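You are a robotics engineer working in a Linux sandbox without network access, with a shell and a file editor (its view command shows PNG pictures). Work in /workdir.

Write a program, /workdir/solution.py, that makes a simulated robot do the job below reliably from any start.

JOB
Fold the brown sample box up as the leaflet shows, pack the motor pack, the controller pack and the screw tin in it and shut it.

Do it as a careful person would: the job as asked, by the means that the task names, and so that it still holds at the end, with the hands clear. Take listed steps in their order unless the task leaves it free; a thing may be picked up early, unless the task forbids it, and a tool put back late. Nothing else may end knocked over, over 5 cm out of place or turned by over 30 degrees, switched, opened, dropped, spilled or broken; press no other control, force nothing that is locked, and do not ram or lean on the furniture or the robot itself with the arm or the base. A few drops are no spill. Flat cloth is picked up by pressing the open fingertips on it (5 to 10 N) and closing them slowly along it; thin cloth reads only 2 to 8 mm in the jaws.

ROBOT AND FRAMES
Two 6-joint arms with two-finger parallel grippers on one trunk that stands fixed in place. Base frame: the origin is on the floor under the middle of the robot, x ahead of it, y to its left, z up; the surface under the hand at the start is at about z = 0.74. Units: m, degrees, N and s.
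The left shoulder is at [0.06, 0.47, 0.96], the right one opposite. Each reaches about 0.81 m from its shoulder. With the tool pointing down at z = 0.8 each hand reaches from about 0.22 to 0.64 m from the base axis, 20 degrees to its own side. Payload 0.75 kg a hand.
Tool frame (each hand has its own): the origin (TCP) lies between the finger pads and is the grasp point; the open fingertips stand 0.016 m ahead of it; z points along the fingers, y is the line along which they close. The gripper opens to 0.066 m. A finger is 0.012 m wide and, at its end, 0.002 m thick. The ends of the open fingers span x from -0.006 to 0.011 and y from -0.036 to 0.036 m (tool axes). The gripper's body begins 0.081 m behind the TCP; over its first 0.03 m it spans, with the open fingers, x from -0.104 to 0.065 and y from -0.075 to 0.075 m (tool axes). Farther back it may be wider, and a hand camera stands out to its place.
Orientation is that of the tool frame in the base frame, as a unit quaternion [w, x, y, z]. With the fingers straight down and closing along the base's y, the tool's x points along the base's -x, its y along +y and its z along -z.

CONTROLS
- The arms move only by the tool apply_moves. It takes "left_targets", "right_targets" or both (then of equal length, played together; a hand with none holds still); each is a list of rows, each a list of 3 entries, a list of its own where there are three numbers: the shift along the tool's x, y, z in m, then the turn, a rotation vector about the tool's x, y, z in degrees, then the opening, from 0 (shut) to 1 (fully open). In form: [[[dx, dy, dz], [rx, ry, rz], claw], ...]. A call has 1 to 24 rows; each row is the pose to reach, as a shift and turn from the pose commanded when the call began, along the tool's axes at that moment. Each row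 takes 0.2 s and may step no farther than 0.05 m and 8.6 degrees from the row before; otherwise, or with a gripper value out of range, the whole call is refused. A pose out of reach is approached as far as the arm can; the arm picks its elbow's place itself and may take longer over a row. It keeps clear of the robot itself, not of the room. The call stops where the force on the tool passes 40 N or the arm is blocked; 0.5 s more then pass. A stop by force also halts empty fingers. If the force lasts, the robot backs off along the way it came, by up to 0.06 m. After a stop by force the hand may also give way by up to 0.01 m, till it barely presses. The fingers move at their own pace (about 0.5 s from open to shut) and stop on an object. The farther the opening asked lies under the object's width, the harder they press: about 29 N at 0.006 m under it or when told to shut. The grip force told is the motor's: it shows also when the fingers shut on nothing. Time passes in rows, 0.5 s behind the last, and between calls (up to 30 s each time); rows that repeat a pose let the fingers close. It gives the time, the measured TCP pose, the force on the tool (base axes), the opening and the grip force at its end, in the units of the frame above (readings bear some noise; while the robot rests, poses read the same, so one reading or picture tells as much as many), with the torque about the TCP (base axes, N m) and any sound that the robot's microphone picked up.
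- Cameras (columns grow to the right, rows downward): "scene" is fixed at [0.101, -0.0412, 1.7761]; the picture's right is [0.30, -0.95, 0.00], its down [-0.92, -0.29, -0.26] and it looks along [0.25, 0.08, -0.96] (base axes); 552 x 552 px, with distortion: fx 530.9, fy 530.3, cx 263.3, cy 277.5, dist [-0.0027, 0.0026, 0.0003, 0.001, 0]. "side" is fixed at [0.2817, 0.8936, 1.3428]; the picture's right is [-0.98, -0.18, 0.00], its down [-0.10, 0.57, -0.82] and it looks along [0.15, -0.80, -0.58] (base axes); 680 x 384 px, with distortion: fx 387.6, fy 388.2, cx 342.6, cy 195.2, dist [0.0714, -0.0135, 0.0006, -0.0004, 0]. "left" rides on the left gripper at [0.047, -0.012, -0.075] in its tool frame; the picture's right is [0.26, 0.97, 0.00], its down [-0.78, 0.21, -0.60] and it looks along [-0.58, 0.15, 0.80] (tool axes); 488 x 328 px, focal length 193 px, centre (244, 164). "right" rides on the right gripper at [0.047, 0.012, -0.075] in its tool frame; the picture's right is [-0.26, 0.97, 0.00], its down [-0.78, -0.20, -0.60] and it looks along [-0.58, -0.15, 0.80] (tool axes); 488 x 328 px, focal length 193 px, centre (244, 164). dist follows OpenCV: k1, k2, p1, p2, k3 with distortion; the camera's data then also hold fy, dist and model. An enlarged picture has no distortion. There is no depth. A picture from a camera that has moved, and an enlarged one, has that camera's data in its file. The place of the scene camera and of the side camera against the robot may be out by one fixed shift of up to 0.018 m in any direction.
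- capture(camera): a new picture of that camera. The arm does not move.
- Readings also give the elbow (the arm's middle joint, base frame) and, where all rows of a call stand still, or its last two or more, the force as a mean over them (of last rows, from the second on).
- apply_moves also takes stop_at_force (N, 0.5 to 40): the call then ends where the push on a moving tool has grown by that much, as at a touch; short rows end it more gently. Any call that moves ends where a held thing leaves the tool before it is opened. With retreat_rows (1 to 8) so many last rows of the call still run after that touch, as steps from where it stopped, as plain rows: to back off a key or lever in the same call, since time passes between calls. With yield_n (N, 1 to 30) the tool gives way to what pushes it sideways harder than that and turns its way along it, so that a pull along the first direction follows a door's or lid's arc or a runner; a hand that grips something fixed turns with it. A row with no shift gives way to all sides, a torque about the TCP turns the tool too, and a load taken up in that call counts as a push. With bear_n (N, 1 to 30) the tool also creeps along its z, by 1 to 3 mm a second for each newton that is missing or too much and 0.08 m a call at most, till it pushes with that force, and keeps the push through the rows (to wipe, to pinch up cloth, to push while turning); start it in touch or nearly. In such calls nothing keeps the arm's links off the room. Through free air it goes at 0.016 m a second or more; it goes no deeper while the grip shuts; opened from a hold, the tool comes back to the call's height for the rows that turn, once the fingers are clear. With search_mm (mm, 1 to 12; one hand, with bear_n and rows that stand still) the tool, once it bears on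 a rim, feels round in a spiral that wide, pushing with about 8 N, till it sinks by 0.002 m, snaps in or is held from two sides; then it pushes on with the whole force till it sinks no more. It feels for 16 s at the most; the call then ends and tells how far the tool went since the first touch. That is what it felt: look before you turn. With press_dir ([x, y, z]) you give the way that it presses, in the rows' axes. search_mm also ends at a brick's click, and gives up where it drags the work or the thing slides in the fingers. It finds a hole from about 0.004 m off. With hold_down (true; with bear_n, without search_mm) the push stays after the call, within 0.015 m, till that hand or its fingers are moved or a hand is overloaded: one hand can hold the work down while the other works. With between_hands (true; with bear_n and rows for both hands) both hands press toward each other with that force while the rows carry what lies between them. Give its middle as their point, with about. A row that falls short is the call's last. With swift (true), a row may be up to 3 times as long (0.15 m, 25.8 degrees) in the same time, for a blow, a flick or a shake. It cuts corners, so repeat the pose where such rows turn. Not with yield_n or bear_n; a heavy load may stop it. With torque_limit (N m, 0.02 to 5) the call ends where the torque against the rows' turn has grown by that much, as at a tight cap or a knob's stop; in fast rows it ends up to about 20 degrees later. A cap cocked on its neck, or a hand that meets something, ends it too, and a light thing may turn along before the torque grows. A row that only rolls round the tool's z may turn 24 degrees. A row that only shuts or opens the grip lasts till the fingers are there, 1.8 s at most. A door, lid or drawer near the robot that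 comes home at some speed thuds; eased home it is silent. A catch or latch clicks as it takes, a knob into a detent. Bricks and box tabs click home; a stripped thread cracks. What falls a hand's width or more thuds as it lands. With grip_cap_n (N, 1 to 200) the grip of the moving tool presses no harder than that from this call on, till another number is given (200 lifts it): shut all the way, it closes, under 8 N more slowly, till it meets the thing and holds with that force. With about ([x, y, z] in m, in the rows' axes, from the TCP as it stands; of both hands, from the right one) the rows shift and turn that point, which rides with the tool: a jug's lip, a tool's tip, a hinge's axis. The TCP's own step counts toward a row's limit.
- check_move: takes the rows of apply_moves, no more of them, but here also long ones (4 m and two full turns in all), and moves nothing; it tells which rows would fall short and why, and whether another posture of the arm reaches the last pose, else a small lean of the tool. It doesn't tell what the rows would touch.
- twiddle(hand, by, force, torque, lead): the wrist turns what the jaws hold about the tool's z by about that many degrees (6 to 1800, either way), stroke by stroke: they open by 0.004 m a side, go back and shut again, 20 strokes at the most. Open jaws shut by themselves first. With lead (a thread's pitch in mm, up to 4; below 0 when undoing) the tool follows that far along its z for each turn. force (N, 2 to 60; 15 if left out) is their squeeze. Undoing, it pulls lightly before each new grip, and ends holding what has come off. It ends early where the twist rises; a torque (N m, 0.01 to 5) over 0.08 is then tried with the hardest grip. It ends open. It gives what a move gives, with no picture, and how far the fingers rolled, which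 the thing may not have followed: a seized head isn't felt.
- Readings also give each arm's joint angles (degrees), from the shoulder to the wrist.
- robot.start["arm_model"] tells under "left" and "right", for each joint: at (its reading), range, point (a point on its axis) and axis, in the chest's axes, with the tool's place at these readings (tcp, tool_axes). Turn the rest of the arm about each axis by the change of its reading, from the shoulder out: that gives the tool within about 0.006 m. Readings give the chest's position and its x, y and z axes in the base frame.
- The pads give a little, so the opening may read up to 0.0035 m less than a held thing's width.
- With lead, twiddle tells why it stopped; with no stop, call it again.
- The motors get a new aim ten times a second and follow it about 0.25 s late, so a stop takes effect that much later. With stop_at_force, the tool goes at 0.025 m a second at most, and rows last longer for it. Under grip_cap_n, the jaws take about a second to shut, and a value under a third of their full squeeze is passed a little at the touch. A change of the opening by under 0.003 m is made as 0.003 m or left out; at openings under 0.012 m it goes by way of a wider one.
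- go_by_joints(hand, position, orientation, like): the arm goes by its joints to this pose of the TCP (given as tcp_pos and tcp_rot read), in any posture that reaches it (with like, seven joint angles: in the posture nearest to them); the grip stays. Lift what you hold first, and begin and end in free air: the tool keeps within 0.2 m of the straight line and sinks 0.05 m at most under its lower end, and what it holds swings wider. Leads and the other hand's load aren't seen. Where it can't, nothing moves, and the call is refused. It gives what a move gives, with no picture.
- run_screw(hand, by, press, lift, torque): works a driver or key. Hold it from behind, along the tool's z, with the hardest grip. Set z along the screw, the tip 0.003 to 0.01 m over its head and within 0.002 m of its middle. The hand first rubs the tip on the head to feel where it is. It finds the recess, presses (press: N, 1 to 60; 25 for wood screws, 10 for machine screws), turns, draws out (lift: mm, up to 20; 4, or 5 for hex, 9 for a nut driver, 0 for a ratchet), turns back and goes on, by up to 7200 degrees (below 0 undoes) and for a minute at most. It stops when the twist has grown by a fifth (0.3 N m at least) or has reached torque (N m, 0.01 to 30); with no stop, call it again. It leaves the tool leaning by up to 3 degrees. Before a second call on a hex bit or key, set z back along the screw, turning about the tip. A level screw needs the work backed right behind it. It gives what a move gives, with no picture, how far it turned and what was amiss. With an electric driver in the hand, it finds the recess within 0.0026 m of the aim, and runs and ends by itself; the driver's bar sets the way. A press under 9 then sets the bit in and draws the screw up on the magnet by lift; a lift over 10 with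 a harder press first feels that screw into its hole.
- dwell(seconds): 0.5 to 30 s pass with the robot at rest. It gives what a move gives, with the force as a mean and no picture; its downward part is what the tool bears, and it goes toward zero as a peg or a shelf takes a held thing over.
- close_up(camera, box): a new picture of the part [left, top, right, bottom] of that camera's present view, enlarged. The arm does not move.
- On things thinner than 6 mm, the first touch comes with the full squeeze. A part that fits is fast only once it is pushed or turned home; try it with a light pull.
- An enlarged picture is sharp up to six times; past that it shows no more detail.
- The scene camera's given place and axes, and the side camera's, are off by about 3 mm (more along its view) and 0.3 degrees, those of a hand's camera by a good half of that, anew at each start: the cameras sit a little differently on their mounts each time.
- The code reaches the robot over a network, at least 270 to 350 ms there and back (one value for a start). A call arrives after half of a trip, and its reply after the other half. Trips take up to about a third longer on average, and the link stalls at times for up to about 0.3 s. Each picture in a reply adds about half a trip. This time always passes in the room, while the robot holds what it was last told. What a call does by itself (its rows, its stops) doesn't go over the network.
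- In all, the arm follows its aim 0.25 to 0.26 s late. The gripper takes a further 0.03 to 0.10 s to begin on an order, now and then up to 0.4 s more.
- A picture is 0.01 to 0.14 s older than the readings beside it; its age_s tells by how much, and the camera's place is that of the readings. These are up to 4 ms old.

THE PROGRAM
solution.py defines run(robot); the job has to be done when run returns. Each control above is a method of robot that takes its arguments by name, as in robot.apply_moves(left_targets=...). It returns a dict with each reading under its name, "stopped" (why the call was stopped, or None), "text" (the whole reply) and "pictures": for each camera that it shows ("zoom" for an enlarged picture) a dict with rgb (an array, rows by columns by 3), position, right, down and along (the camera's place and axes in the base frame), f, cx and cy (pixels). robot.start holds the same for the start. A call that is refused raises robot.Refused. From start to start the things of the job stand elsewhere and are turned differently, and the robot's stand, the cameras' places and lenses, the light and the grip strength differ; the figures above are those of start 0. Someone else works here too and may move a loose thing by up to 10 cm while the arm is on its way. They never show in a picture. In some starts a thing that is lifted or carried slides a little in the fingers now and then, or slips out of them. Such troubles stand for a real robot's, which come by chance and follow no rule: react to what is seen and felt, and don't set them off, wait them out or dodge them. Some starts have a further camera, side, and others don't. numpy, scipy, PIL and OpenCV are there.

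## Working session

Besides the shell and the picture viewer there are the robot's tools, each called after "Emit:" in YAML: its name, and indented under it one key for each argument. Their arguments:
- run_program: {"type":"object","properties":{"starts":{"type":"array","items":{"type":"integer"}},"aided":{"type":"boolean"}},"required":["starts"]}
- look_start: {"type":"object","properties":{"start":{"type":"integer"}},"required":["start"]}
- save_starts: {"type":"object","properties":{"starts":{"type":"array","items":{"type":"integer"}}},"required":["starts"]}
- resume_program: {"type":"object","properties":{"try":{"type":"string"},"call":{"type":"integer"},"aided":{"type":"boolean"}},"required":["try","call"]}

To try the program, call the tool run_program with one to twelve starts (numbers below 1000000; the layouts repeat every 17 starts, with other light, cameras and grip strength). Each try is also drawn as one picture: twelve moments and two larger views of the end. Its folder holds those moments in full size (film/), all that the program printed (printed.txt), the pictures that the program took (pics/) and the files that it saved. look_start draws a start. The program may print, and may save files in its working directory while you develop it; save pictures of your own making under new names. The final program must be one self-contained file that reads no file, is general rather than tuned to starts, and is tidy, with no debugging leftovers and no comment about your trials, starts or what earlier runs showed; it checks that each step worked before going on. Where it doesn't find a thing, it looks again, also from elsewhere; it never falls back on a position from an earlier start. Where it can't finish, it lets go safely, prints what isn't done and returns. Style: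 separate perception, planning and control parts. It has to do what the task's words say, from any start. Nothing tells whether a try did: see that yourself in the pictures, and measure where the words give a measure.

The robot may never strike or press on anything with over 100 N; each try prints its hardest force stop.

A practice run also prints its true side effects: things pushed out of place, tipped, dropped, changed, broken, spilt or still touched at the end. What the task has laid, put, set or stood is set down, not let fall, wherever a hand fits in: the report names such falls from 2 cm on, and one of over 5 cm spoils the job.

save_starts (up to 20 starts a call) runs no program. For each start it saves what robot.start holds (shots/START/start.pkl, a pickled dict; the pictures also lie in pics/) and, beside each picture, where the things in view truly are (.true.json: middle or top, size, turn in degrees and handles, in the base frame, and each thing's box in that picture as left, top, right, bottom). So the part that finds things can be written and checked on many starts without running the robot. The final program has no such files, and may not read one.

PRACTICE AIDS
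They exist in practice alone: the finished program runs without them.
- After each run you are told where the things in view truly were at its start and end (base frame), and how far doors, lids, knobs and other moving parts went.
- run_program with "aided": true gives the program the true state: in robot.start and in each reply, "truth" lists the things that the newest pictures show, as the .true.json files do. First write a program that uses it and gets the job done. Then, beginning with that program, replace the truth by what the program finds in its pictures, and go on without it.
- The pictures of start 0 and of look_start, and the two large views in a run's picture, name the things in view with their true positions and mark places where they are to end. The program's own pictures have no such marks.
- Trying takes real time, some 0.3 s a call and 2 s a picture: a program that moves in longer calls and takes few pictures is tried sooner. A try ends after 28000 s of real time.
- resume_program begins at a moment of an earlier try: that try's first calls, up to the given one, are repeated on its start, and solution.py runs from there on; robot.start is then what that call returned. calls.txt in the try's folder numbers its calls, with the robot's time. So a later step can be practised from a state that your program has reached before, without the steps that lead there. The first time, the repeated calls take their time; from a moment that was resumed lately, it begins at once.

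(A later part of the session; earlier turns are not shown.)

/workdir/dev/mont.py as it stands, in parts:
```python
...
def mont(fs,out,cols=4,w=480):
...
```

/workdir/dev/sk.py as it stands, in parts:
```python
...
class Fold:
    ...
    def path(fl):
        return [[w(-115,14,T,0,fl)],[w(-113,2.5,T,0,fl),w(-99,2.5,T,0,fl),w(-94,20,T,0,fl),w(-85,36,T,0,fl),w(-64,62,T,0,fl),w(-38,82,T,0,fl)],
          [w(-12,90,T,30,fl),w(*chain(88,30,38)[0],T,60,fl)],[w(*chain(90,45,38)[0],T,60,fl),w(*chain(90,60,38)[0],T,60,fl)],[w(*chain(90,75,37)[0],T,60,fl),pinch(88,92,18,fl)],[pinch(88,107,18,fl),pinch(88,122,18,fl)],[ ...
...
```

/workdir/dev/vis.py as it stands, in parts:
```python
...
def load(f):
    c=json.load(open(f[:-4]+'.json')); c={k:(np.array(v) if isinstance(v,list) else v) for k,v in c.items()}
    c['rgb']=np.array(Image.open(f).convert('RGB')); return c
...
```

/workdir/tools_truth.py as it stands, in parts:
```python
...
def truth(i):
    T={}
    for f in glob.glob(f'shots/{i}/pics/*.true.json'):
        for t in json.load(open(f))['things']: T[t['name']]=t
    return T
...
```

```bash
cd /workdir; cat dev/lib.py dev/kin.py dev/vis.py dev/outline.py dev/plot.py dev/mont.py tools_truth.py; echo ------; cat solution.py; echo -----; cat runs/045_start0/solution.py; ls runs
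```

```text
import numpy as np, pickle, os, json
from scipy.spatial.transform import Rotation as Rot, Slerp
def qR(q): return Rot.from_quat([q[1],q[2],q[3],q[0]]).as_matrix()
def rv(v): return Rot.from_rotvec(np.radians(v)).as_matrix()
def vr(R): return np.degrees(Rot.from_matrix(R).as_rotvec())
def Rz(a): return rv([0,0,a])
def Ry(a): return rv([0,a,0])
def Rx(a): return rv([a,0,0])
DOWN=np.diag([-1.,1.,-1.])
def A(*a): return np.array(a,float)
np.set_printoptions(precision=4,suppress=True,linewidth=200)
class Bot:
    def __init__(s,robot,resume=None):
        s.r=robot; s.last=robot.start; s.n=0; s.mem={}; s.log=[]
        s.truth={}
        if resume:
            st=pickle.load(open(f'/workdir/runs/{resume[0]}/state.pkl','rb'))
            s.hist={k:v for k,v in st.items() if k<=resume[1]}
            d=pickle.loads(st[resume[1]]); s.cmd=d['cmd']; s.grip=d['grip']; s.mem=d['mem']; s.truth=d['truth']; s.n=resume[1]
        else:
            s.hist={}
            s.cmd={h:s.meas(h) for h in('left','right')}
            s.grip={'left':1.,'right':1.}
        s.take(robot.start)
    def take(s,r):
        for t in r.get('truth') or []:
            t=dict(t); t['n']=s.n; s.truth[t['name'].replace('brown sample box','').strip() or 'box']=t
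    def call(s,name,**k):
        r=getattr(s.r,name)(**k); s.n+=1
        if 'left_tcp_pos' in r: s.last=r
        s.take(r); return r
    def save(s):
        s.hist[s.n]=pickle.dumps(dict(cmd=s.cmd,grip=s.grip,mem=s.mem,truth=s.truth))
        pickle.dump(s.hist,open('state.pkl','wb'))
    def meas(s,h): return np.array(s.last[h+'_tcp_pos'],float),qR(s.last[h+'_tcp_rot'])
    def force(s,h): return np.array(s.last[h+'_wrist_force'],float)
    def rows(s,h,wps,step,ang):
        p,R=s.cmd[h]; g=s.grip[h]; out=[]
        for w in wps:
            q=np.array(w[0],float) if w[0] is not None else p; S=w[1] if w[1] is not None else R
            g2=w[2] if len(w)>2 and w[2] is not None else g
            d=vr(R.T@S)
            n=max(1,int(np.ceil(max(np.linalg.norm(q-p)/step,np.linalg.norm(d)/ang)-1e-9)))
            for i in range(1,n+1): out.append((p+(q-p)*i/n,R@rv(d*i/n),g+(g2-g)*i/n))
            p,R,g=q,S,g2
        return out
    def move(s,step=0.03,ang=7,hold=0,**kw):
        P={h:s.rows(h,kw.pop(h),step,ang) for h in('left','right') if h in kw}
        N=max(len(v) for v in P.values())+hold
        for h in P: P[h]+=[P[h][-1]]*(N-len(P[h]))
        for i in range(0,N,24):
            a={}
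            for h in P:
                p0,R0=s.cmd[h]
                a[h+'_targets']=[[list(map(float,R0.T@(p-p0))),list(map(float,vr(R0.T@R))),float(np.clip(g,0,1))] for p,R,g in P[h][i:i+24]]
            pre={h:(s.cmd[h][0]-s.meas(h)[0]) for h in P}
            r=s.call('apply_moves',**a,**kw)
            for h in P:
                p,R,g=P[h][i:i+24][-1]; s.cmd[h]=(p,R); s.grip[h]=g
            if r['stopped']:
                print('STOP',s.n,r['stopped'])
                for h in P: s.cmd[h]=(s.meas(h)[0]+pre[h],s.meas(h)[1])
                s.save(); return r
            s.save()
        return r
    def settle(s,h,p,R=None,it=2,tol=0.001):
        for _ in range(it):
            m,M=s.meas(h); e=p-m
            dR=np.eye(3) if R is None else R@M.T
            if np.linalg.norm(e)<tol and np.linalg.norm(vr(dR))<0.7: break
            s.move(**{h:[(s.cmd[h][0]+e,dR@s.cmd[h][1])]})
    def cap(s,cam):
        r=s.call('capture',camera=cam); s.save(); return r['pictures'][cam]
    def zoom(s,cam,box):
        r=s.call('close_up',camera=cam,box=[float(b) for b in box]); s.save(); return r['pictures']['zoom']
    def zoom_at(s,cam,p,half):
        c=s.mem.setdefault('cam_'+cam,None) or {k:v for k,v in s.r.start['pictures'][cam].items()}
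        s.mem['cam_'+cam]=c
        d=np.array(p)-c['position']; z=d@c['along']; u=c['cx']+c['f']*(d@c['right'])/z; v=c['cy']+c['f']*(d@c['down'])/z
        H,W=c['rgb'].shape[:2]; w=c['f']*half/z*(W/H)**.5; hh=w*H/W
        u=np.clip(u,w,W-w); v=np.clip(v,hh,H-hh)
        return s.zoom(cam,[u-w,v-hh,u+w,v+hh])
    def show(s,h,tag=''):
        p,R=s.meas(h); c,C=s.cmd[h]
        print(f'[{s.n}] {tag} {h} meas',p,'err mm',np.round((p-c)*1000,1),'deg',np.round(vr(R@C.T),1),'F',s.force(h),'op',s.last[h+'_opening'],s.last[h+'_grasp_force'])
    def angles(s,tag=''):
        b=s.truth['box']
        print(f'[{s.n}] {tag}',b['centre'],b['yaw'],b['tilt'],{''.join(w[0] for w in k.split()).upper() if k!='lid' else 'lid':t['now'] for k,t in s.truth.items() if 'now' in t and t['n']>=s.n-1 and abs(t['now'])>0.5})
def unit(v): v=np.array(v,float); return v/np.linalg.norm(v)
def toolR(z,x=None,y=None):
    z=unit(z)
    if x is not None: x=unit(np.array(x)-z*np.dot(x,z)); y=np.cross(z,x)
    else: y=unit(np.array(y)-z*np.dot(y,z)); x=np.cross(y,z)
    return np.stack([x,y,z],1)
def sd(a): return np.sin(np.radians(a))
def cd(a): return np.cos(np.radians(a))
TIP=A(0.002,0,0.016)
class Fr:
    def __init__(s,c,yaw): s.o=A(c[0],c[1],0.74); s.R=Rz(yaw)
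    def w(s,p,R,g=None,off=TIP):
        R=s.R@R; return (s.o+s.R@np.array(p,float)-R@off,R,g)
    def tip(s,b,h,off=TIP):
        p,R=b.meas(h); return s.R.T@(p+R@off-s.o)
    def P(s,p): return s.o+s.R@np.array(p,float)
import numpy as np
from scipy.spatial.transform import Rotation as Rot
IDX=[0,1,3,4,5,6]
def rot(ax,a):
    K=np.array([[0,-ax[2],ax[1]],[ax[2],0,-ax[0]],[-ax[1],ax[0],0]]); return np.eye(3)+np.sin(a)*K+(1-np.cos(a))*K@K
class Kin:
    def __init__(s,m,chest=(0,0,.96)):
        s.q0=np.radians(np.array(m['at'])[IDX]); s.pt=np.array(m['point'])[IDX]+chest; s.ax=np.array(m['axis'])[IDX]; s.ax/=np.linalg.norm(s.ax,axis=1)[:,None]
        s.lim=np.radians(np.array(m['range'])[IDX]); s.p0=np.array(m['tcp'])+chest
        s.R0=Rot.from_matrix(np.array(m['tool_axes']).T).as_matrix()
    def fk(s,q):
        R=np.eye(3); t=np.zeros(3); P=[];X=[]
        for i in range(6):
            P.append(R@s.pt[i]+t); X.append(R@s.ax[i])
            r=rot(s.ax[i],q[i]-s.q0[i]); t=t+R@(s.pt[i]-r@s.pt[i]); R=R@r
        return R@s.p0+t,R@s.R0,np.array(P),np.array(X)
    def jac(s,q):
        p,R,P,X=s.fk(q); return p,R,np.vstack([np.cross(X,p-P).T,X.T])
    def ik(s,p,R,q,it=20):
        q=q.copy()
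        for _ in range(it):
            a,B,J=s.jac(q); e=np.r_[p-a,Rot.from_matrix(R@B.T).as_rotvec()*.2]; J[3:]*=.2
            if np.abs(e).max()<2e-5: break
            q=np.clip(q+np.clip(np.linalg.solve(J.T@J+1e-5*np.eye(6),J.T@e),-.3,.3),s.lim[:,0],s.lim[:,1])
        return q,np.linalg.norm(e)
import numpy as np, cv2, json
from PIL import Image
def load(f):
    c=json.load(open(f[:-4]+'.json')); c={k:(np.array(v) if isinstance(v,list) else v) for k,v in c.items()}
    c['rgb']=np.array(Image.open(f).convert('RGB')); return c
def proj(c,P):
    d=np.asarray(P,float)-c['position']; z=d@c['along']; x=(d@c['right'])/z; y=(d@c['down'])/z
    if 'dist' in c:
        k1,k2,p1,p2,k3=c['dist']; r=x*x+y*y; g=1+r*(k1+r*(k2+r*k3))
        x,y=x*g+2*p1*x*y+p2*(r+2*x*x),y*g+p1*(r+2*y*y)+2*p2*x*y
    return np.stack([c['cx']+c['f']*x,c['cy']+c.get('fy',c['f'])*y],-1)
def rect(c,o,ex,ey,xr,yr,res):
    xs=np.arange(xr[0],xr[1],res); ys=np.arange(yr[1],yr[0],-res)
    P=o+xs[None,:,None]*ex+ys[:,None,None]*ey
    uv=proj(c,P).astype(np.float32)-0.5
    return cv2.remap(c['rgb'],uv[...,0],uv[...,1],cv2.INTER_CUBIC)
import numpy as np, cv2
from scipy.spatial.transform import Rotation as Rot
from scipy.optimize import least_squares
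from vis import proj
H=[(0,-.179),(.033,-.179),(.035,-.1823),(.066,-.1823),(.068,-.179),(.0863,-.179),(.089,-.1263),(.093,-.1263),(.0943,-.1263),(.0943,-.133),(.129,-.133),(.139,-.1132),(.139,-.0735),(.1408,-.0735),(.1408,.0735),(.139,.0735),(.139,.1095),(.129,.129),(.0945,.129),(.0945,.133),(.103,.139),(.111,.148),(.120,.161),(.128,.1765),(.128,.246),(.0875,.262),(.0875,.2684),(.082,.2684),(.071,.309),(0,.309)]
OUT=np.array(H[1:-1]+[(-x,y) for x,y in H[-2:0:-1]])
def samples(poly,step=.004,minlen=.009):
    P=[];N=[]
    for a,b in zip(poly,np.roll(poly,-1,0)):
        L=np.linalg.norm(b-a)
        if L<minlen: continue
        n=max(1,int((L-.004)/step)); t=(b-a)/L
        for s in np.linspace(.003,L-.003,n): P.append(a+t*s); N.append((t[1],-t[0]))
    return np.array(P),np.array(N)
SP,SN=samples(OUT)
def card(rgb):
    f=cv2.GaussianBlur(rgb.astype(np.float32),(0,0),.7); s=f.sum(2)+20
    return (f[...,0]-f[...,2])/s, s/3
def moved(c,x):
    d=dict(c); R=Rot.from_rotvec(x[3:]).as_matrix()
    d['position']=c['position']+x[:3]
    for k in('right','down','along'): d[k]=R@c[k]
    return d
def samp(im,uv): 
    uv=(uv-.5).astype(np.float32); return cv2.remap(im,uv[...,0],uv[...,1],cv2.INTER_LINEAR,borderValue=0)
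def edges(c,P,N,reach,K,V):
    ok=((P-c['position'])@c['along'])>.04
    uv=proj(c,P); T=np.cross(N,[0,0,1]); t=proj(c,P+T*.001)-uv; t/=np.linalg.norm(t,axis=1)[:,None]
    n=np.stack([-t[:,1],t[:,0]],1); n*=np.sign(((proj(c,P+N*.001)-uv)*n).sum(1))[:,None]
    h,w=K.shape; ok&=(uv[:,0]>4)&(uv[:,0]<w-4)&(uv[:,1]>4)&(uv[:,1]<h-4)
    s=np.arange(-reach-3,reach+3.01,.5); G=uv[:,None]+s[None,:,None]*n[:,None]
    k=samp(K,G); v=samp(V,G)
    d=k[:,:-4]-k[:,4:]; d=d[:,4:-4]; s=s[6:-6]
    vv=np.minimum(v[:,:-12],v[:,12:]); d=np.where((vv>55)&(k[:,:-12]>.09)&(k[:,12:]<.09),d,0)
    i=np.clip(d.argmax(1),1,d.shape[1]-2); r=np.arange(len(i)); a,b,e=d[r,i-1],d[r,i],d[r,i+1]
    off=s[i]+.5*np.clip(.5*(a-e)/np.minimum(a-2*b+e,-1e-6),-1,1)
    ok&=b>.04
    return ok,uv+n*off[:,None],n
def fit_cam(c,o,Rb):
    K,V=card(c['rgb']); x=np.zeros(6)
    N=np.c_[SN,np.zeros(len(SN))]@Rb.T; P=o+np.c_[SP,np.zeros(len(SP))]@Rb.T
    P[:,2]=np.where(((c['position']-P)*N).sum(1)>0,.7405,.743)
    for reach in(22,14,8,4,3,2):
        ok,m,n=edges(moved(c,x),P,N,reach,K,V)
        if ok.sum()<12: return None
        f=lambda x:np.r_[((proj(moved(c,x),P[ok])-m[ok])*n[ok]).sum(1),x[:3]/.02*reach/4,x[3:]/.1*reach/4]
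        r=least_squares(f,x,loss='cauchy',f_scale=reach/5,x_scale=[.01]*3+[.05]*3); x=r.x
    res=r.fun[:-6]; C=np.linalg.inv(r.jac.T@r.jac)*.3**2
    return x,C,ok.sum(),np.median(np.abs(res)),P,m[ok],(P[ok],m[ok],n[ok])
import numpy as np, cv2
def scatter(x,y,c=None,title='',yl=None,w=320,h=320):
    im=np.full((h,w,3),255,np.uint8); x=np.array(x,float); y=np.array(y,float)
    x0,x1=x.min()-1e-6,x.max()+1e-6; y0,y1=yl or (y.min()-1e-6,y.max()+1e-6)
    U=lambda v:int(25+(v-x0)/(x1-x0)*(w-35)); V=lambda v:int(h-20-(v-y0)/(y1-y0)*(h-40))
    for v in np.linspace(y0,y1,7): cv2.line(im,(25,V(v)),(w,V(v)),(220,220,220)); cv2.putText(im,f'{v:.2g}',(0,V(v)),0,.35,(0,0,0))
    for v in np.linspace(x0,x1,5): cv2.putText(im,f'{v:.3g}',(U(v)-12,h-5),0,.35,(0,0,0))
    for i in range(len(x)):
        t=0 if c is None else float(np.clip(c[i],-1,1)); cv2.circle(im,(U(x[i]),V(y[i])),2,(int(127-127*t),int(100*(1-abs(t))),int(127+127*t)),-1)
    cv2.putText(im,title,(30,12),0,.45,(0,0,0)); return im
def grid(rows,out='/workdir/v/m.png'): cv2.imwrite(out,np.vstack([np.hstack(r) for r in rows]))
import sys,glob
from PIL import Image, ImageDraw
def mont(fs,out,cols=4,w=480):
    ims=[Image.open(f).convert('RGB') for f in fs]
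    ims=[im.resize((w,int(im.height*w/im.width)),Image.LANCZOS) for im in ims]
    rows=[ims[i:i+cols] for i in range(0,len(ims),cols)]
    H=sum(max(i.height for i in r) for r in rows)
    W=Image.new('RGB',(w*min(cols,len(ims)),H)); y=0;k=0
    for r in rows:
        for j,im in enumerate(r):
            W.paste(im,(j*w,y)); ImageDraw.Draw(W).text((j*w+3,y+3),fs[k].split('/')[-1][:-4],fill=(255,0,0)); k+=1
        y+=max(i.height for i in r)
    W.save(out)
if __name__=='__main__':
    run=sys.argv[1]
    d=sorted(glob.glob('/workdir/runs/*'))[-1] if run=='-' else glob.glob(f'/workdir/runs/{run}*')[0]
    sel=sys.argv[2] if len(sys.argv)>2 else ':'
    fs=[f for f in sorted(glob.glob(d+'/pics/*.png')) if not f.split('/')[-1].startswith('000')]
    if ':' in sel: fs=eval('fs[%s]'%sel)
    else: fs=[fs[int(i)] for i in sel.split(',')]
    print(d,len(fs))
    mont(fs,'/workdir/v/m.png',int(sys.argv[3]) if len(sys.argv)>3 else 4,int(sys.argv[4]) if len(sys.argv)>4 else 400)
import json,glob,pickle,numpy as np
def truth(i):
    T={}
    for f in glob.glob(f'shots/{i}/pics/*.true.json'):
        for t in json.load(open(f))['things']: T[t['name']]=t
    return T
if __name__=='__main__':
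    for i in range(17):
        T=truth(i); s=pickle.load(open(f'shots/{i}/start.pkl','rb'))
        b=T['brown sample box']
        print(i,b['centre'],b['size'],b['yaw'],'|',*[ (n[:5],T[n]['centre'][:2],T[n]['size'],T[n]['yaw']) if n in T else None for n in('motor pack','controller pack','screw tin')], 'side' in s['pictures'], s['pictures']['scene']['position'], round(s['pictures']['scene']['f']), s['arm_model']['left']['point'][1], s['chest position'])
    T=truth(4)
    for i in (4,2):
      T=truth(i)
      b=T['brown sample box']; c=np.array(b['centre']); y=np.radians(b['yaw'])
      R=np.array([[np.cos(y),-np.sin(y),0],[np.sin(y),np.cos(y),0],[0,0,1]])
      for n,t in T.items():
        if 'pivot' in t:
            print(n[17:],np.round((np.array(t['centre'])-c)@R,4),'piv',np.round((np.array(t['pivot'])-c)@R,4),'ax',np.round(np.array(t['axis'])@R,2),'h',[np.round((np.array(h)-c)@R,4) for h in t.get('handles',[])],t['shut_open'])
        else: print(t)
------
import sys; sys.path.insert(0,'/workdir/dev')
from sk import *
import time,json
PARK['right']=(A(.26,-.5,1.04),DOWN,1); PARK['left']=(A(.26,.6,1.04),DOWN,1)
def run(robot):
    t0=time.time(); b=Bot(robot); print('start',time.strftime('%X'))
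    for h in HANDS: b.jump(h,PARK[h])
    b.cap('scene'); F=tframe(b); b.mem['F0']=F
    b.zoom_at('scene',F.P([0,.06,0]),.27); b.zoom_at('scene',A(.4,-.12,.74),.25)
    def v(p,ty,tx,roll): return (A(p[0],p[1],.74+p[2]),Rx(ty)@Ry(tx)@DOWN@Rz(roll),1)
    y=F.o[1]
    V={'left':[v((.35,y+.15,.15),0,0,-70),v((.34,y+.08,.12),-15,15,0),v((.37,y+.05,.13),-10,0,90),v((.36,y-.04,.12),-40,10,70),v((.34,y-.08,.12),-45,20,0),v((.37,y-.08,.14),-30,0,-80)],
       'right':[v((.35,-.12,.16),15,0,70),v((.34,-.05,.13),35,15,0),v((.37,-.05,.13),30,0,-60),v((.37,.04,.12),45,10,-80),v((.35,.08,.12),50,20,0),v((.37,.05,.14),40,0,80)]}
    b.mem['views']=[]
    for h in HANDS:
        for w in V[h]:
            try: b.go(h,w,step=.045,ang=8.3)
            except Plan as e: print(e); continue
            c=b.cap(h); b.mem['views'].append((h,b.n,b.joints(h),{k:v for k,v in c.items() if k!='rgb'})); print(h,b.err(h))
        b.go(h,PARK[h],step=.045,ang=8.3)
    b.save(); print('end',time.strftime('%X'),b.last['clock'])
-----
import sys; sys.path.insert(0,'/workdir/dev')
from sk import *
def run(robot):
    b=Bot(robot,('043_start0',176)); F=b.mem['F']; h='right'
    def w(X,z,claw,y=5,f=(0,0,0)): return F.w([X,y/1000-.0765,z/1000],DOWN,claw/66,F=f)
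    def st(t,r):
        print(b.n,t,b.err(h),b.force(h).round(),b.last[h+'_opening'],b.last[h+'_grasp_force'],sound(r),[(k,b.truth[k]['now']) for k in('front wall','wall top','inner wall')],b.truth['box']['centre'])
    b.arm[h].off=TIP; travel(b,h,w(.05,70,30)); mv(b,right=[w(.05,62,30)]); b.learn(h)
    st('down',b.move(right=[w(.05,6,30),w(.05,6,20)],step=.01,grip_cap_n=200))
    st('pinch',b.move(right=[w(.05,6,0)],hold=4))
    b.zoom_at('side',F.P([0.03,-.07,.02]),.06)
    st('press',b.move(right=[w(.05,6,0,f=(0,0,-8))],hold=2))
    st('open',b.move(right=[w(.05,6,25)],hold=2))
    print(b.truth['inner wall'],b.truth['wall top'],b.truth['front wall'])
    mv(b,right=[w(.05,70,25)]); print(b.ang())
002_start9
003_start9
004_start9
005_start7
005_start9
006_start0
007_start0
007_start9
008_start0
009_start0
010_start0
011_start0
012_start0
013_start0
014_start0
015_start0
016_start0
017_start0
018_start0
019_start0
020_start0
021_start0
022_start0
023_start0
024_start0
025_start0
026_start0
027_start0
028_start0
029_start0
030_start0
031_start0
032_start0
033_start0
034_start0
035_start0
036_start0
037_start0
038_start0
039_start0
040_start0
041_start0
042_start0
043_start0
044_start0
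045_start0
046_start0
047_start0
048_start0
049_start0
050_start0
051_start0
052_start0
053_start0
054_start0
055_start1
055_start10
055_start11
055_start12
055_start13
055_start14
055_start16
055_start3
055_start4
055_start5
055_start6
055_start8
```

View /workdir/start0/pics/000_scene.png

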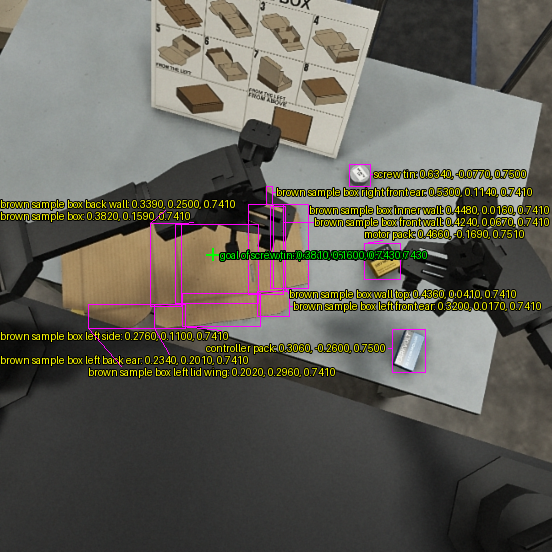

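```bash
cd /workdir; for r in 032 034 038 043 046 047 048 050 051; do echo "== $r"; tail -n +3 runs/${r}_start0/solution.py; done; ls runs/054_start0 runs/055_start1 runs/055_start1/pics
```

```text
== 032
def run(robot):
    b=Bot(robot,('021_start0',50)); F=b.mem['F']=Fr((.3904,.109),20.3)
    Fold(b,'left',F,(.0915,.02),0,.0493,name='right side').fold(137); F=locate(b)
    Fold(b,'left',F,(-.0915,.02),180,.0493,name='left side').fold(137); F=locate(b)
    ear_grip(b,'left',F,-1,1,130,press=5); F=locate(b)
    ear_grip(b,'left',F,1,1,130,press=10); F=locate(b)
    carry(b,'left',F,Fr((.39,.04),-5),-1); park(b,'left'); F=locate(b)
== 034
def run(robot):
    b=Bot(robot,('032_start0',88)); F=b.mem['F']=Fr((.3874,.1116),20.9)
    G=Fr((.39,0.),-3); carry(b,'left',F,G,-1); b.mem['F']=G; park(b,'left'); F=locate(b)
    hold(b,'right',F,(0,-.11))
    ear(b,'left',F,1,1); ear(b,'left',F,-1,1); unhold(b,'right'); park(b,'right')
    hold(b,'left',F,(0,.15)); F=locate(b)
    ear(b,'right',F,1,-1); ear(b,'right',F,-1,-1); unhold(b,'left'); park(b,'left'); F=locate(b)
    Fold(b,'right',F,(-.04,-.133),-90,.046,roll=40,name='inner wall').lift(); park(b,'right'); F=locate(b)
    b.zoom_at('side',F.P([0,0,.03]),.2)
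== 038
def run(robot):
    b=Bot(robot,('034_start0',148)); F=b.mem['F']
    grip_side(b,'left',F,-1)
    front(b,F); let_go(b,'left'); park(b,'left'); park(b,'right'); F=locate(b)
    b.zoom_at('scene',F.P([0,0,.03]),.15)
== 043
def run(robot):
    b=Bot(robot,('042_start0',164)); F=b.mem['F']; h='right'
    def w(y,z,t,op,claw=None,f=(0,0,0)): return F.w([.064,y/1000-.0765,z/1000],Rx(t)@DOWN,(op if claw is None else claw)/66,A(.002,op/2000,.016),F=f)
    for seg,k in(([w(25,17,5,28),w(22,14,-5,26)],{}),([w(17,15,-1,20,14)],{}),([w(12,16,3,14,6)],{}),([w(8.5,16,3,10,0)],dict(hold=3))):
        r=b.move(right=seg,step=.004,ang=3,**k); print(b.n,b.err(h),b.force(h).round(),b.last[h+'_opening'],b.last[h+'_grasp_force'],sound(r),b.ang())
    print(r['text'][-600:])
    b.zoom_at('side',F.P([0.05,-.06,.03]),.08)
    p,R=b.aim(h); b.move(**{h:[(p,R,.4)]*3+[(p+[0,0,.09],R,.4)]}); print(b.ang())
    let_go(b,'left'); park(b,'left'); park(b,'right'); F=locate(b)
    b.zoom_at('scene',F.P([0,0,.03]),.15)
== 046
def hz(b,h,p,half):
    c=b.cap(h); b.cams[h]={a:(v if a!='rgb' else v.shape) for a,v in c.items()}; b.zoom_at(h,p,half)
def run(robot):
    b=Bot(robot,('045_start0',184)); F=b.mem['F']; h='right'
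    def st(t,r):
        print(b.n,t,b.err(h),b.force(h).round(),b.last[h+'_opening'],b.last[h+'_grasp_force'],sound(r),[(k,b.truth[k]['now']) for k in('front wall','wall top','inner wall')],b.truth['box']['centre'])
    b.zoom_at('side',F.P([0.05,-.07,.01]),.04)
    def w(X,z,f=0): return F.w([X,-.070,z],Rz(90)@DOWN,0.,F=[0,0,-f])
    b.arm[h].off=TIP; travel(b,h,w(.05,.07)); mv(b,right=[w(.05,.064)]); b.learn(h)
    for z,f in((.055,3),(.053,10),(.052,20),(.065,0)):
        st(f,b.move(right=[w(.05,z,f)],step=.004))
    b.zoom_at('side',F.P([0.05,-.07,.01]),.04)
    park(b,h)
    travel(b,'left',F.w([0.0,-.01,.04],Rx(-10)@Rz(90)@DOWN,1.)); mv(b,left=[F.w([0.0,-.01,.04],Rx(-10)@Rz(90)@DOWN,1.)])
    hz(b,'left',F.P([0.05,-.07,.005]),.03)
== 047
def run(robot):
    b=Bot(robot,('045_start0',180)); F=b.mem['F']; h='right'
    def w(X,z,claw,y=5,f=(0,0,0)): return F.w([X,y/1000-.0765,z/1000],DOWN,claw/66,F=f)
    def st(t,r):
        print(b.n,t,b.err(h),b.force(h).round(),b.last[h+'_opening'],b.last[h+'_grasp_force'],sound(r),[(k,b.truth[k]['now']) for k in('front wall','wall top','inner wall')],b.truth['box']['centre'])
    for c in(15,10,7,5,3):
        st(c,b.move(right=[w(.05,6,0,f=(0,0,-5))],hold=4,grip_cap_n=c))
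    b.zoom_at('side',F.P([0.03,-.07,.02]),.04)
    st('open',b.move(right=[w(.05,6,25)],hold=2))
    mv(b,right=[w(.05,70,25)]); print(b.ang())
    b.zoom_at('side',F.P([0.05,-.07,.01]),.04)
== 048
def run(robot):
    b=Bot(robot,('047_start0',188)); F=b.mem['F']; h='right'
    def w(X,z,f=0): return F.w([X,-.070,z],Rz(90)@DOWN,0.,F=[0,0,-f])
    b.arm[h].off=TIP; travel(b,h,w(.0,.07)); mv(b,right=[w(.0,.064)],grip_cap_n=200); b.learn(h)
    for z,f in((.054,3),(.052,12),(.065,0)):
        r=b.move(right=[w(.0,z,f)],step=.004); print(b.n,b.err(h),b.force(h).round(),sound(r),b.ang())
    park(b,h); F=locate(b)
    W=Fold(b,'left',F,(-.0885,.21),180,.0395,name='left lid wing'); W.fold(170); W.flatten(84); park(b,'left'); F=locate(b)
    W=Fold(b,'left',F,(.0885,.21),0,.0395,name='right lid wing'); W.fold(170); W.flatten(84); park(b,'left'); F=locate(b)
    W=Fold(b,'left',F,(0,.2684),90,.0406,name='lid flap',roll=35); W.fold(105); park(b,'left'); F=locate(b)
    b.zoom_at('side',F.P([0,0.15,.03]),.2)
== 050
def run(robot):
    b=Bot(robot,('049_start0',264)); park(b,'left'); F=locate(b)
    for n in SLOT: pack(b,F,n)
    park(b,'right'); F=locate(b); b.zoom_at('scene',F.P([0,0,.02]),.13); print('PACKED',b.n)
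    pinch_front(b,F); raise_lid(b,F,46); let_go(b,'right'); park(b,'left'); park(b,'right'); F=locate(b)
    b.zoom_at('side',F.P([0,0.1,.06]),.2); print('RAISED',b.n)
    shut(b,F,*[b.truth[k]['now'] for k in('back wall','lid','lid flap')]); park(b,'left'); park(b,'right'); b.call('dwell',seconds=3); F=locate(b); b.zoom_at('side',F.P([0,0,.04]),.14)
== 051
def run(robot):
    b=Bot(robot,('050_start0',267)); F=b.mem['F']=Fr((.38,-.0126),-2.2)
    press_roll(b,F); tuck(b,'left',F,-1); tuck(b,'left',F,1); unhold(b,'right'); park(b,'left'); park(b,'right'); F=locate(b); print('TUCKED',b.n)
    for n in SLOT: pack(b,F,n)
    park(b,'right'); F=locate(b); b.zoom_at('scene',F.P([0,0,.02]),.13); print('PACKED',b.n)
    pinch_front(b,F); raise_lid(b,F,46); let_go(b,'right'); park(b,'left'); park(b,'right'); F=locate(b)
    b.zoom_at('side',F.P([0,0.1,.06]),.2); print('RAISED',b.n)
    if b.truth['back wall']['now']>25:
        shut(b,F,*[b.truth[k]['now'] for k in('back wall','lid','lid flap')]); park(b,'left'); park(b,'right'); b.call('dwell',seconds=3); F=locate(b); b.zoom_at('side',F.P([0,0,.04]),.14)
runs/054_start0:
calls.txt
cams.pkl
film
film.png
pics
printed.txt
solution.py
state.pkl

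runs/055_start1:
calls.txt
cams.pkl
film
film.png
pics
printed.txt
solution.py
state.pkl

runs/055_start1/pics:
000_left.json
000_left.png
000_right.json
000_right.png
000_scene.json
000_scene.png
000_side.json
000_side.png
003_scene.json
003_scene.png
004_zoom.json
004_zoom.png
005_zoom.json
005_zoom.png
007_left.json
007_left.png
010_left.json
010_left.png
012_left.json
012_left.png
015_left.json
015_left.png
017_left.json
017_left.png
020_left.json
020_left.png
024_right.json
024_right.png
026_right.json
026_right.png
029_right.json
029_right.png
031_right.json
031_right.png
034_right.json
034_right.png
036_right.json
036_right.png
```

```bash
cd /workdir; python3 - <<'E'
import sys; sys.path.insert(0,'dev')
from mont import mont
import glob
fs=[glob.glob(f'runs/055_start{i}/pics/003_scene.png')[0] for i in (1,3,4,5,6,8,10,11,12,13,14,16)]
mont(fs,'v/m.png',4,480)
E
```

```text
(no output)
```

View /workdir/v/m.png

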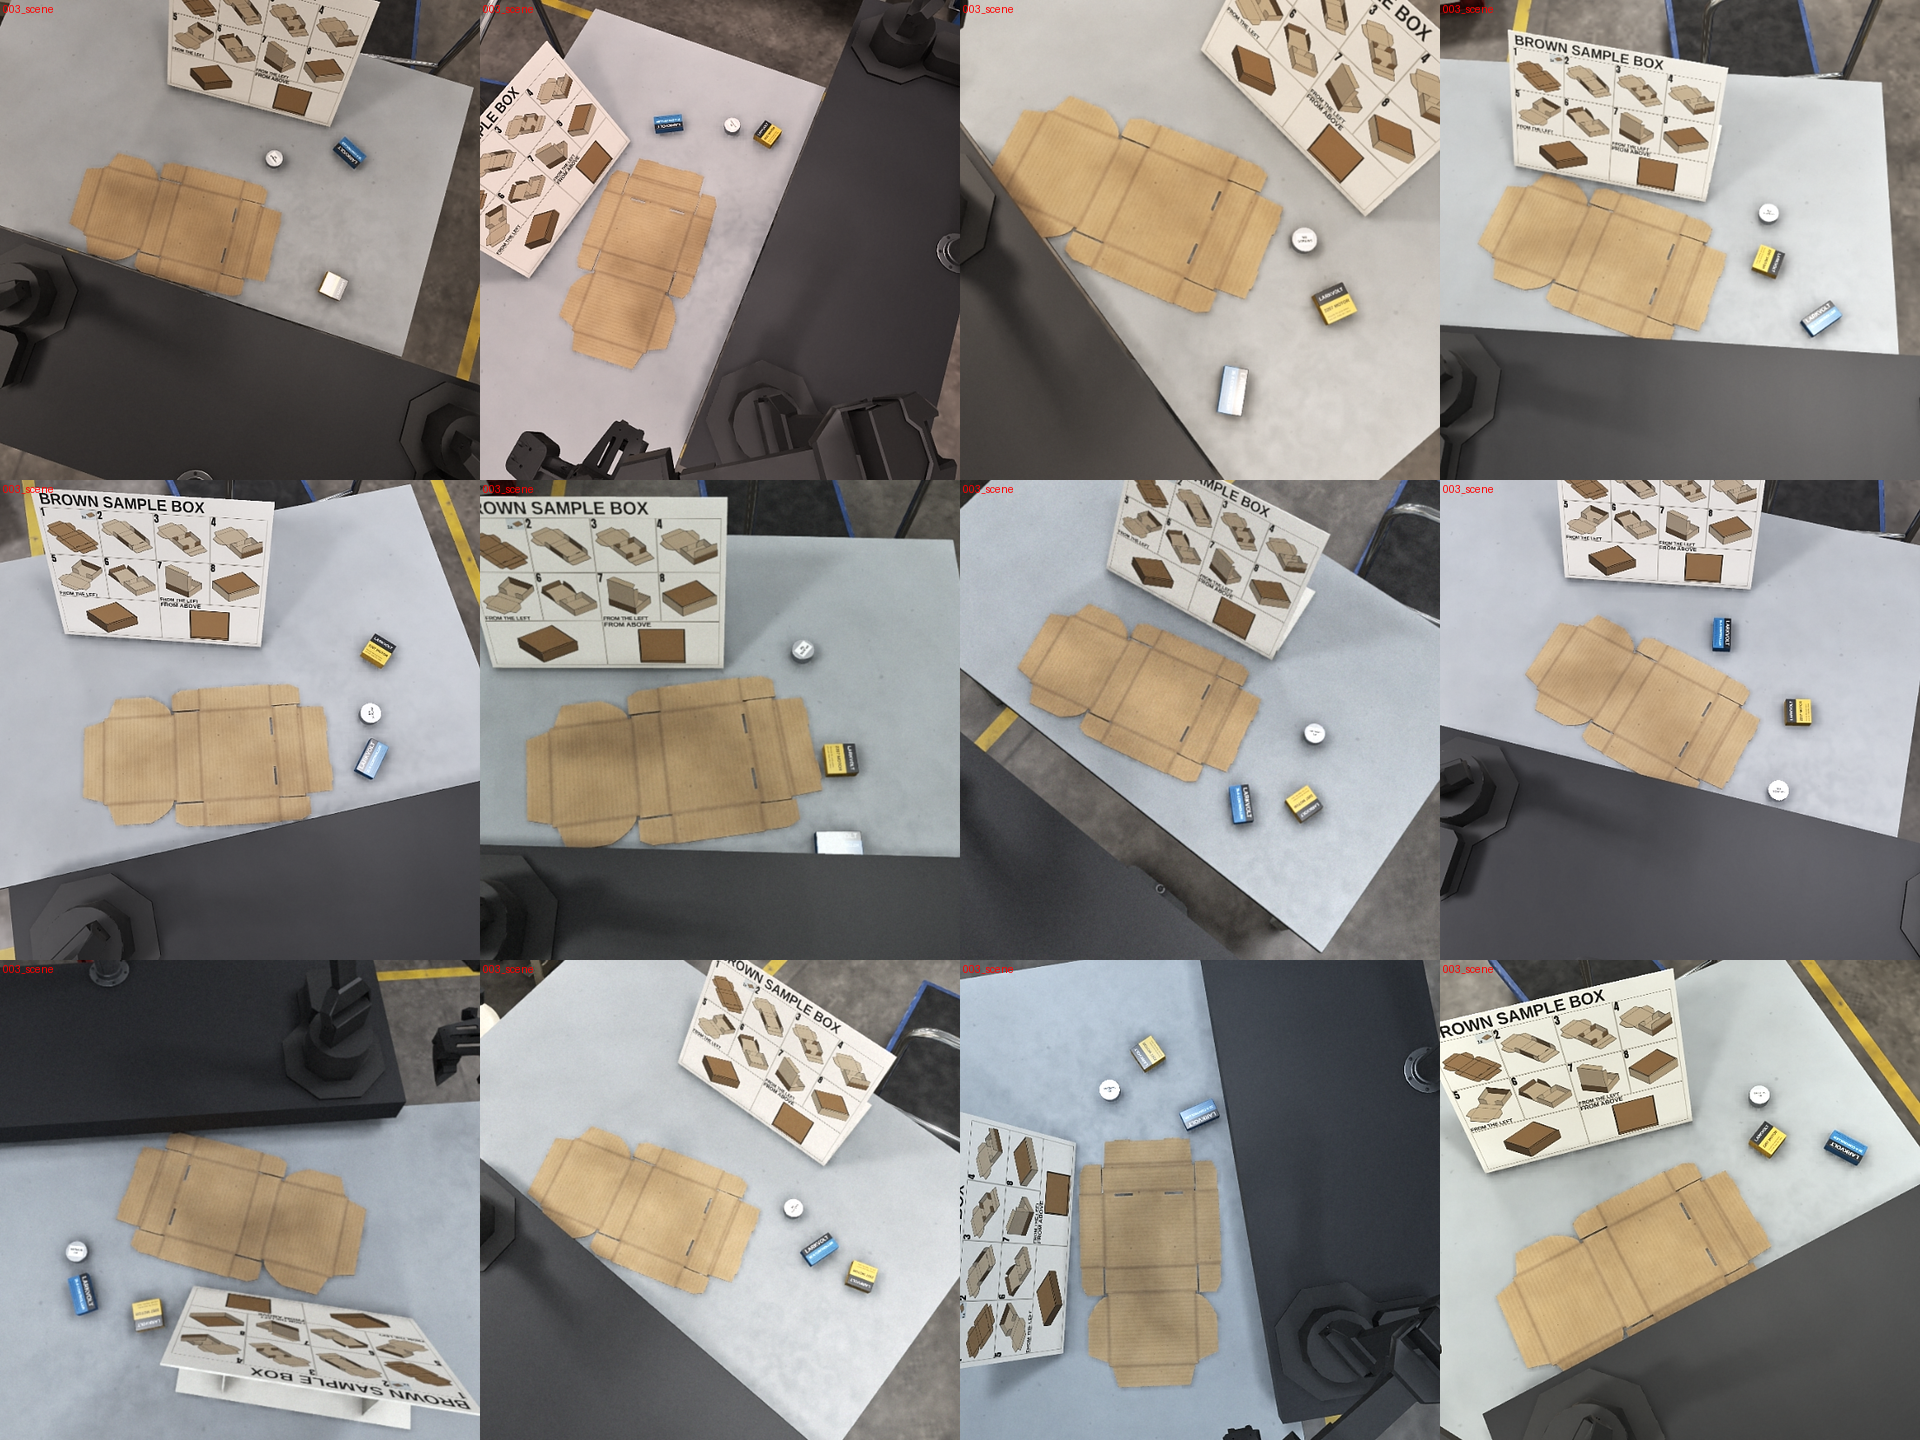

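```bash
cd /workdir; python3 - <<'E'
import pickle,numpy as np
from tools_truth import truth
np.set_printoptions(precision=4,suppress=True,linewidth=160)
s=pickle.load(open('shots/0/start.pkl','rb'))
print([k for k in s])
for h in('left','right'):
    m=s['arm_model'][h]
    for k in m: print(h,k,np.array(m[k]).tolist())
print({k:(type(v).__name__ if k!='dist' else v) for k,v in s['pictures']['scene'].items()})
for i in range(17):
    T=truth(i); b=T['brown sample box']; s=pickle.load(open(f'shots/{i}/start.pkl','rb'))
    L=[t for n,t in T.items() if 'leaf' in n]
    print(i,b['centre'],b['yaw'],*[(T[n]['centre'][:2],round(T[n]['yaw'])) if n in T else None for n in('motor pack','controller pack','screw tin')],[(l['centre'],l['yaw']) for l in L])
E
cat runs/055_start1/pics/004_zoom.json; echo; cat runs/055_start1/pics/007_left.json; echo; tail -5 runs/055_start1/calls.txt
```

```text
['stopped', 'text', 'clock', 'left_tcp_pos', 'left_tcp_rot', 'left_wrist_force', 'left_wrist_torque', 'left_opening', 'left_grasp_force', 'left_joint angles', 'left_elbow', 'right_tcp_pos', 'right_tcp_rot', 'right_wrist_force', 'right_wrist_torque', 'right_opening', 'right_grasp_force', 'right_joint angles', 'right_elbow', 'chest position', 'chest axes', 'pictures', 'arm_model']
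left at [53.8, 26.18, 0.0, 56.64, -0.01, 98.51, 53.45]
left range [[-175.0, 175.0], [-104.0, 70.0], [0.0, 0.0], [2.0, 178.0], [-175.0, 175.0], [-105.0, 126.0], [-175.0, 175.0]]
left point [[0.06, 0.47, -0.048], [0.06, 0.47, 0.0], [0.06, 0.47, 0.0], [0.1697, 0.3201, 0.243], [0.2869, 0.1599, 0.268], [0.3455, 0.0799, 0.2805], [0.3441, 0.0818, 0.1758]]
left axis [[0.0, 0.0, -1.0], [0.807, 0.5906, 0.0], [0.0, 0.0, 0.0], [0.807, 0.5906, 0.0], [-0.5859, 0.8006, -0.1251], [0.807, 0.5906, 0.0002], [0.0135, -0.0188, 0.9997]]
left slides [False, False, False, False, False, False, False]
left tcp [0.3429, 0.0836, 0.0808]
left tool_axes [[-0.9999, 0.0052, 0.0128], [0.0055, 0.9998, 0.0187], [-0.0127, 0.0188, -0.9997]]
right at [40.19, 6.53, 0.0, 93.43, 0.05, 81.19, 39.88]
right range [[-175.0, 175.0], [-104.0, 70.0], [0.0, 0.0], [2.0, 178.0], [-175.0, 175.0], [-105.0, 126.0], [-175.0, 175.0]]
right point [[0.06, -0.47, -0.048], [0.06, -0.47, 0.0], [0.06, -0.47, 0.0], [0.1312, -0.4098, 0.2913], [0.2817, -0.2827, 0.2567], [0.357, -0.2191, 0.2394], [0.3553, -0.2204, 0.1347]]
right axis [[0.0, 0.0, 1.0], [-0.6454, 0.7639, 0.0], [0.0, 0.0, 0.0], [-0.6454, 0.7639, 0.0], [0.7524, 0.6356, -0.1729], [-0.6452, 0.764, 0.0009], [-0.0159, -0.0122, -0.9998]]
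right slides [False, False, False, False, False, False, False]
right tcp [0.3539, -0.2216, 0.0397]
right tool_axes [[-0.9999, -0.0044, 0.0152], [-0.0046, 0.9999, -0.0122], [-0.0151, -0.0122, -0.9998]]
{'position': 'ndarray', 'right': 'ndarray', 'down': 'ndarray', 'along': 'ndarray', 'f': 'float', 'cx': 'float', 'cy': 'float', 'fy': 'float', 'dist': array([-0.0027,  0.0026,  0.0003,  0.001 ,  0.    ]), 'model': 'str', 'age_s': 'float', 'rgb': 'ndarray'}
0 [0.382, 0.159, 0.741] 25.0 ([0.466, -0.169], -46) ([0.306, -0.26], -6) ([0.634, -0.077], 50) []
1 [0.325, 0.171, 0.741] 3.0 ([0.288, -0.169], 172) ([0.613, -0.116], 64) ([0.54, 0.054], -127) []
2 [0.424, 0.049, 0.741] -10.0 ([0.551, -0.141], -167) ([0.385, -0.208], -7) ([0.229, -0.073], -1) []
3 [0.449, 0.189, 0.741] 6.0 ([0.276, -0.166], -103) ([0.523, -0.097], 30) ([0.368, -0.153], -34) []
4 [0.37, 0.271, 0.741] 29.0 ([0.489, -0.022], -13) ([0.274, -0.028], -138) ([0.519, 0.089], -34) []
5 [0.353, 0.166, 0.741] -17.0 ([0.37, -0.113], 161) ([0.258, -0.218], -52) ([0.476, -0.113], -93) [([0.624, 0.213, 0.873], -98.0)]
6 [0.338, 0.165, 0.741] -9.0 ([0.486, -0.167], -137) ([0.268, -0.088], -41) ([0.357, -0.111], -11) []
7 [0.392, 0.152, 0.741] -21.0 ([0.365, -0.085], -7) ([0.314, -0.202], -84) ([0.468, -0.184], 43) []
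8 [0.352, 0.165, 0.741] 9.0 ([0.347, -0.057], -176) ([0.206, -0.045], -88) ([0.555, -0.002], -38) [([0.612, 0.355, 0.873], -89.0)]
9 [0.343, 0.16, 0.741] 4.0 ([0.355, -0.247], -122) ([0.528, -0.241], -77) ([0.385, -0.089], -9) []
10 [0.49, 0.165, 0.741] 12.0 ([0.483, -0.186], 162) ([0.409, -0.09], -135) ([0.613, -0.121], 119) []
11 [0.338, 0.142, 0.741] -15.0 ([0.405, -0.126], 13) ([0.542, 0.067], -169) ([0.23, -0.119], -78) []
12 [0.333, 0.198, 0.741] -20.0 ([0.552, 0.064], -83) ([0.503, -0.061], 15) ([0.42, -0.074], -99) []
13 [0.352, 0.188, 0.741] 18.0 ([0.505, -0.209], 108) ([0.497, -0.108], -16) ([0.532, -0.011], 3) []
14 [0.365, 0.207, 0.741] -7.0 ([0.312, -0.144], -65) ([0.229, -0.003], 15) ([0.4, -0.082], -4) [([0.622, 0.197, 0.873], -102.0)]
15 [0.349, 0.119, 0.741] -23.0 ([0.581, -0.173], -161) ([0.461, -0.292], 41) ([0.278, -0.151], 115) []
16 [0.294, 0.227, 0.741] 1.0 ([0.399, -0.054], -66) ([0.314, -0.182], 31) ([0.489, -0.088], 66) []
{"position": [0.1929, 0.052, 1.7871], "right": [0.3071, -0.9517, 0.0], "down": [-0.9444, -0.3048, -0.1231], "along": [0.1171, 0.0378, -0.9924], "f": 1081.9, "cx": 409.6, "cy": 324.5, "age_s": 0.074}
{"position": [0.3463, 0.2729, 0.9651], "right": [-0.9961, 0.0882, -0.0003], "down": [0.0708, 0.803, 0.5917], "along": [0.0524, 0.5894, -0.8062], "f": 192.7, "cx": 244.0, "cy": 164.0, "age_s": 0.018}
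27 49.2 s apply_moves
28 49.5 s capture
29 53.2 s apply_moves
30 53.5 s capture
31 58.2 s apply_moves
```

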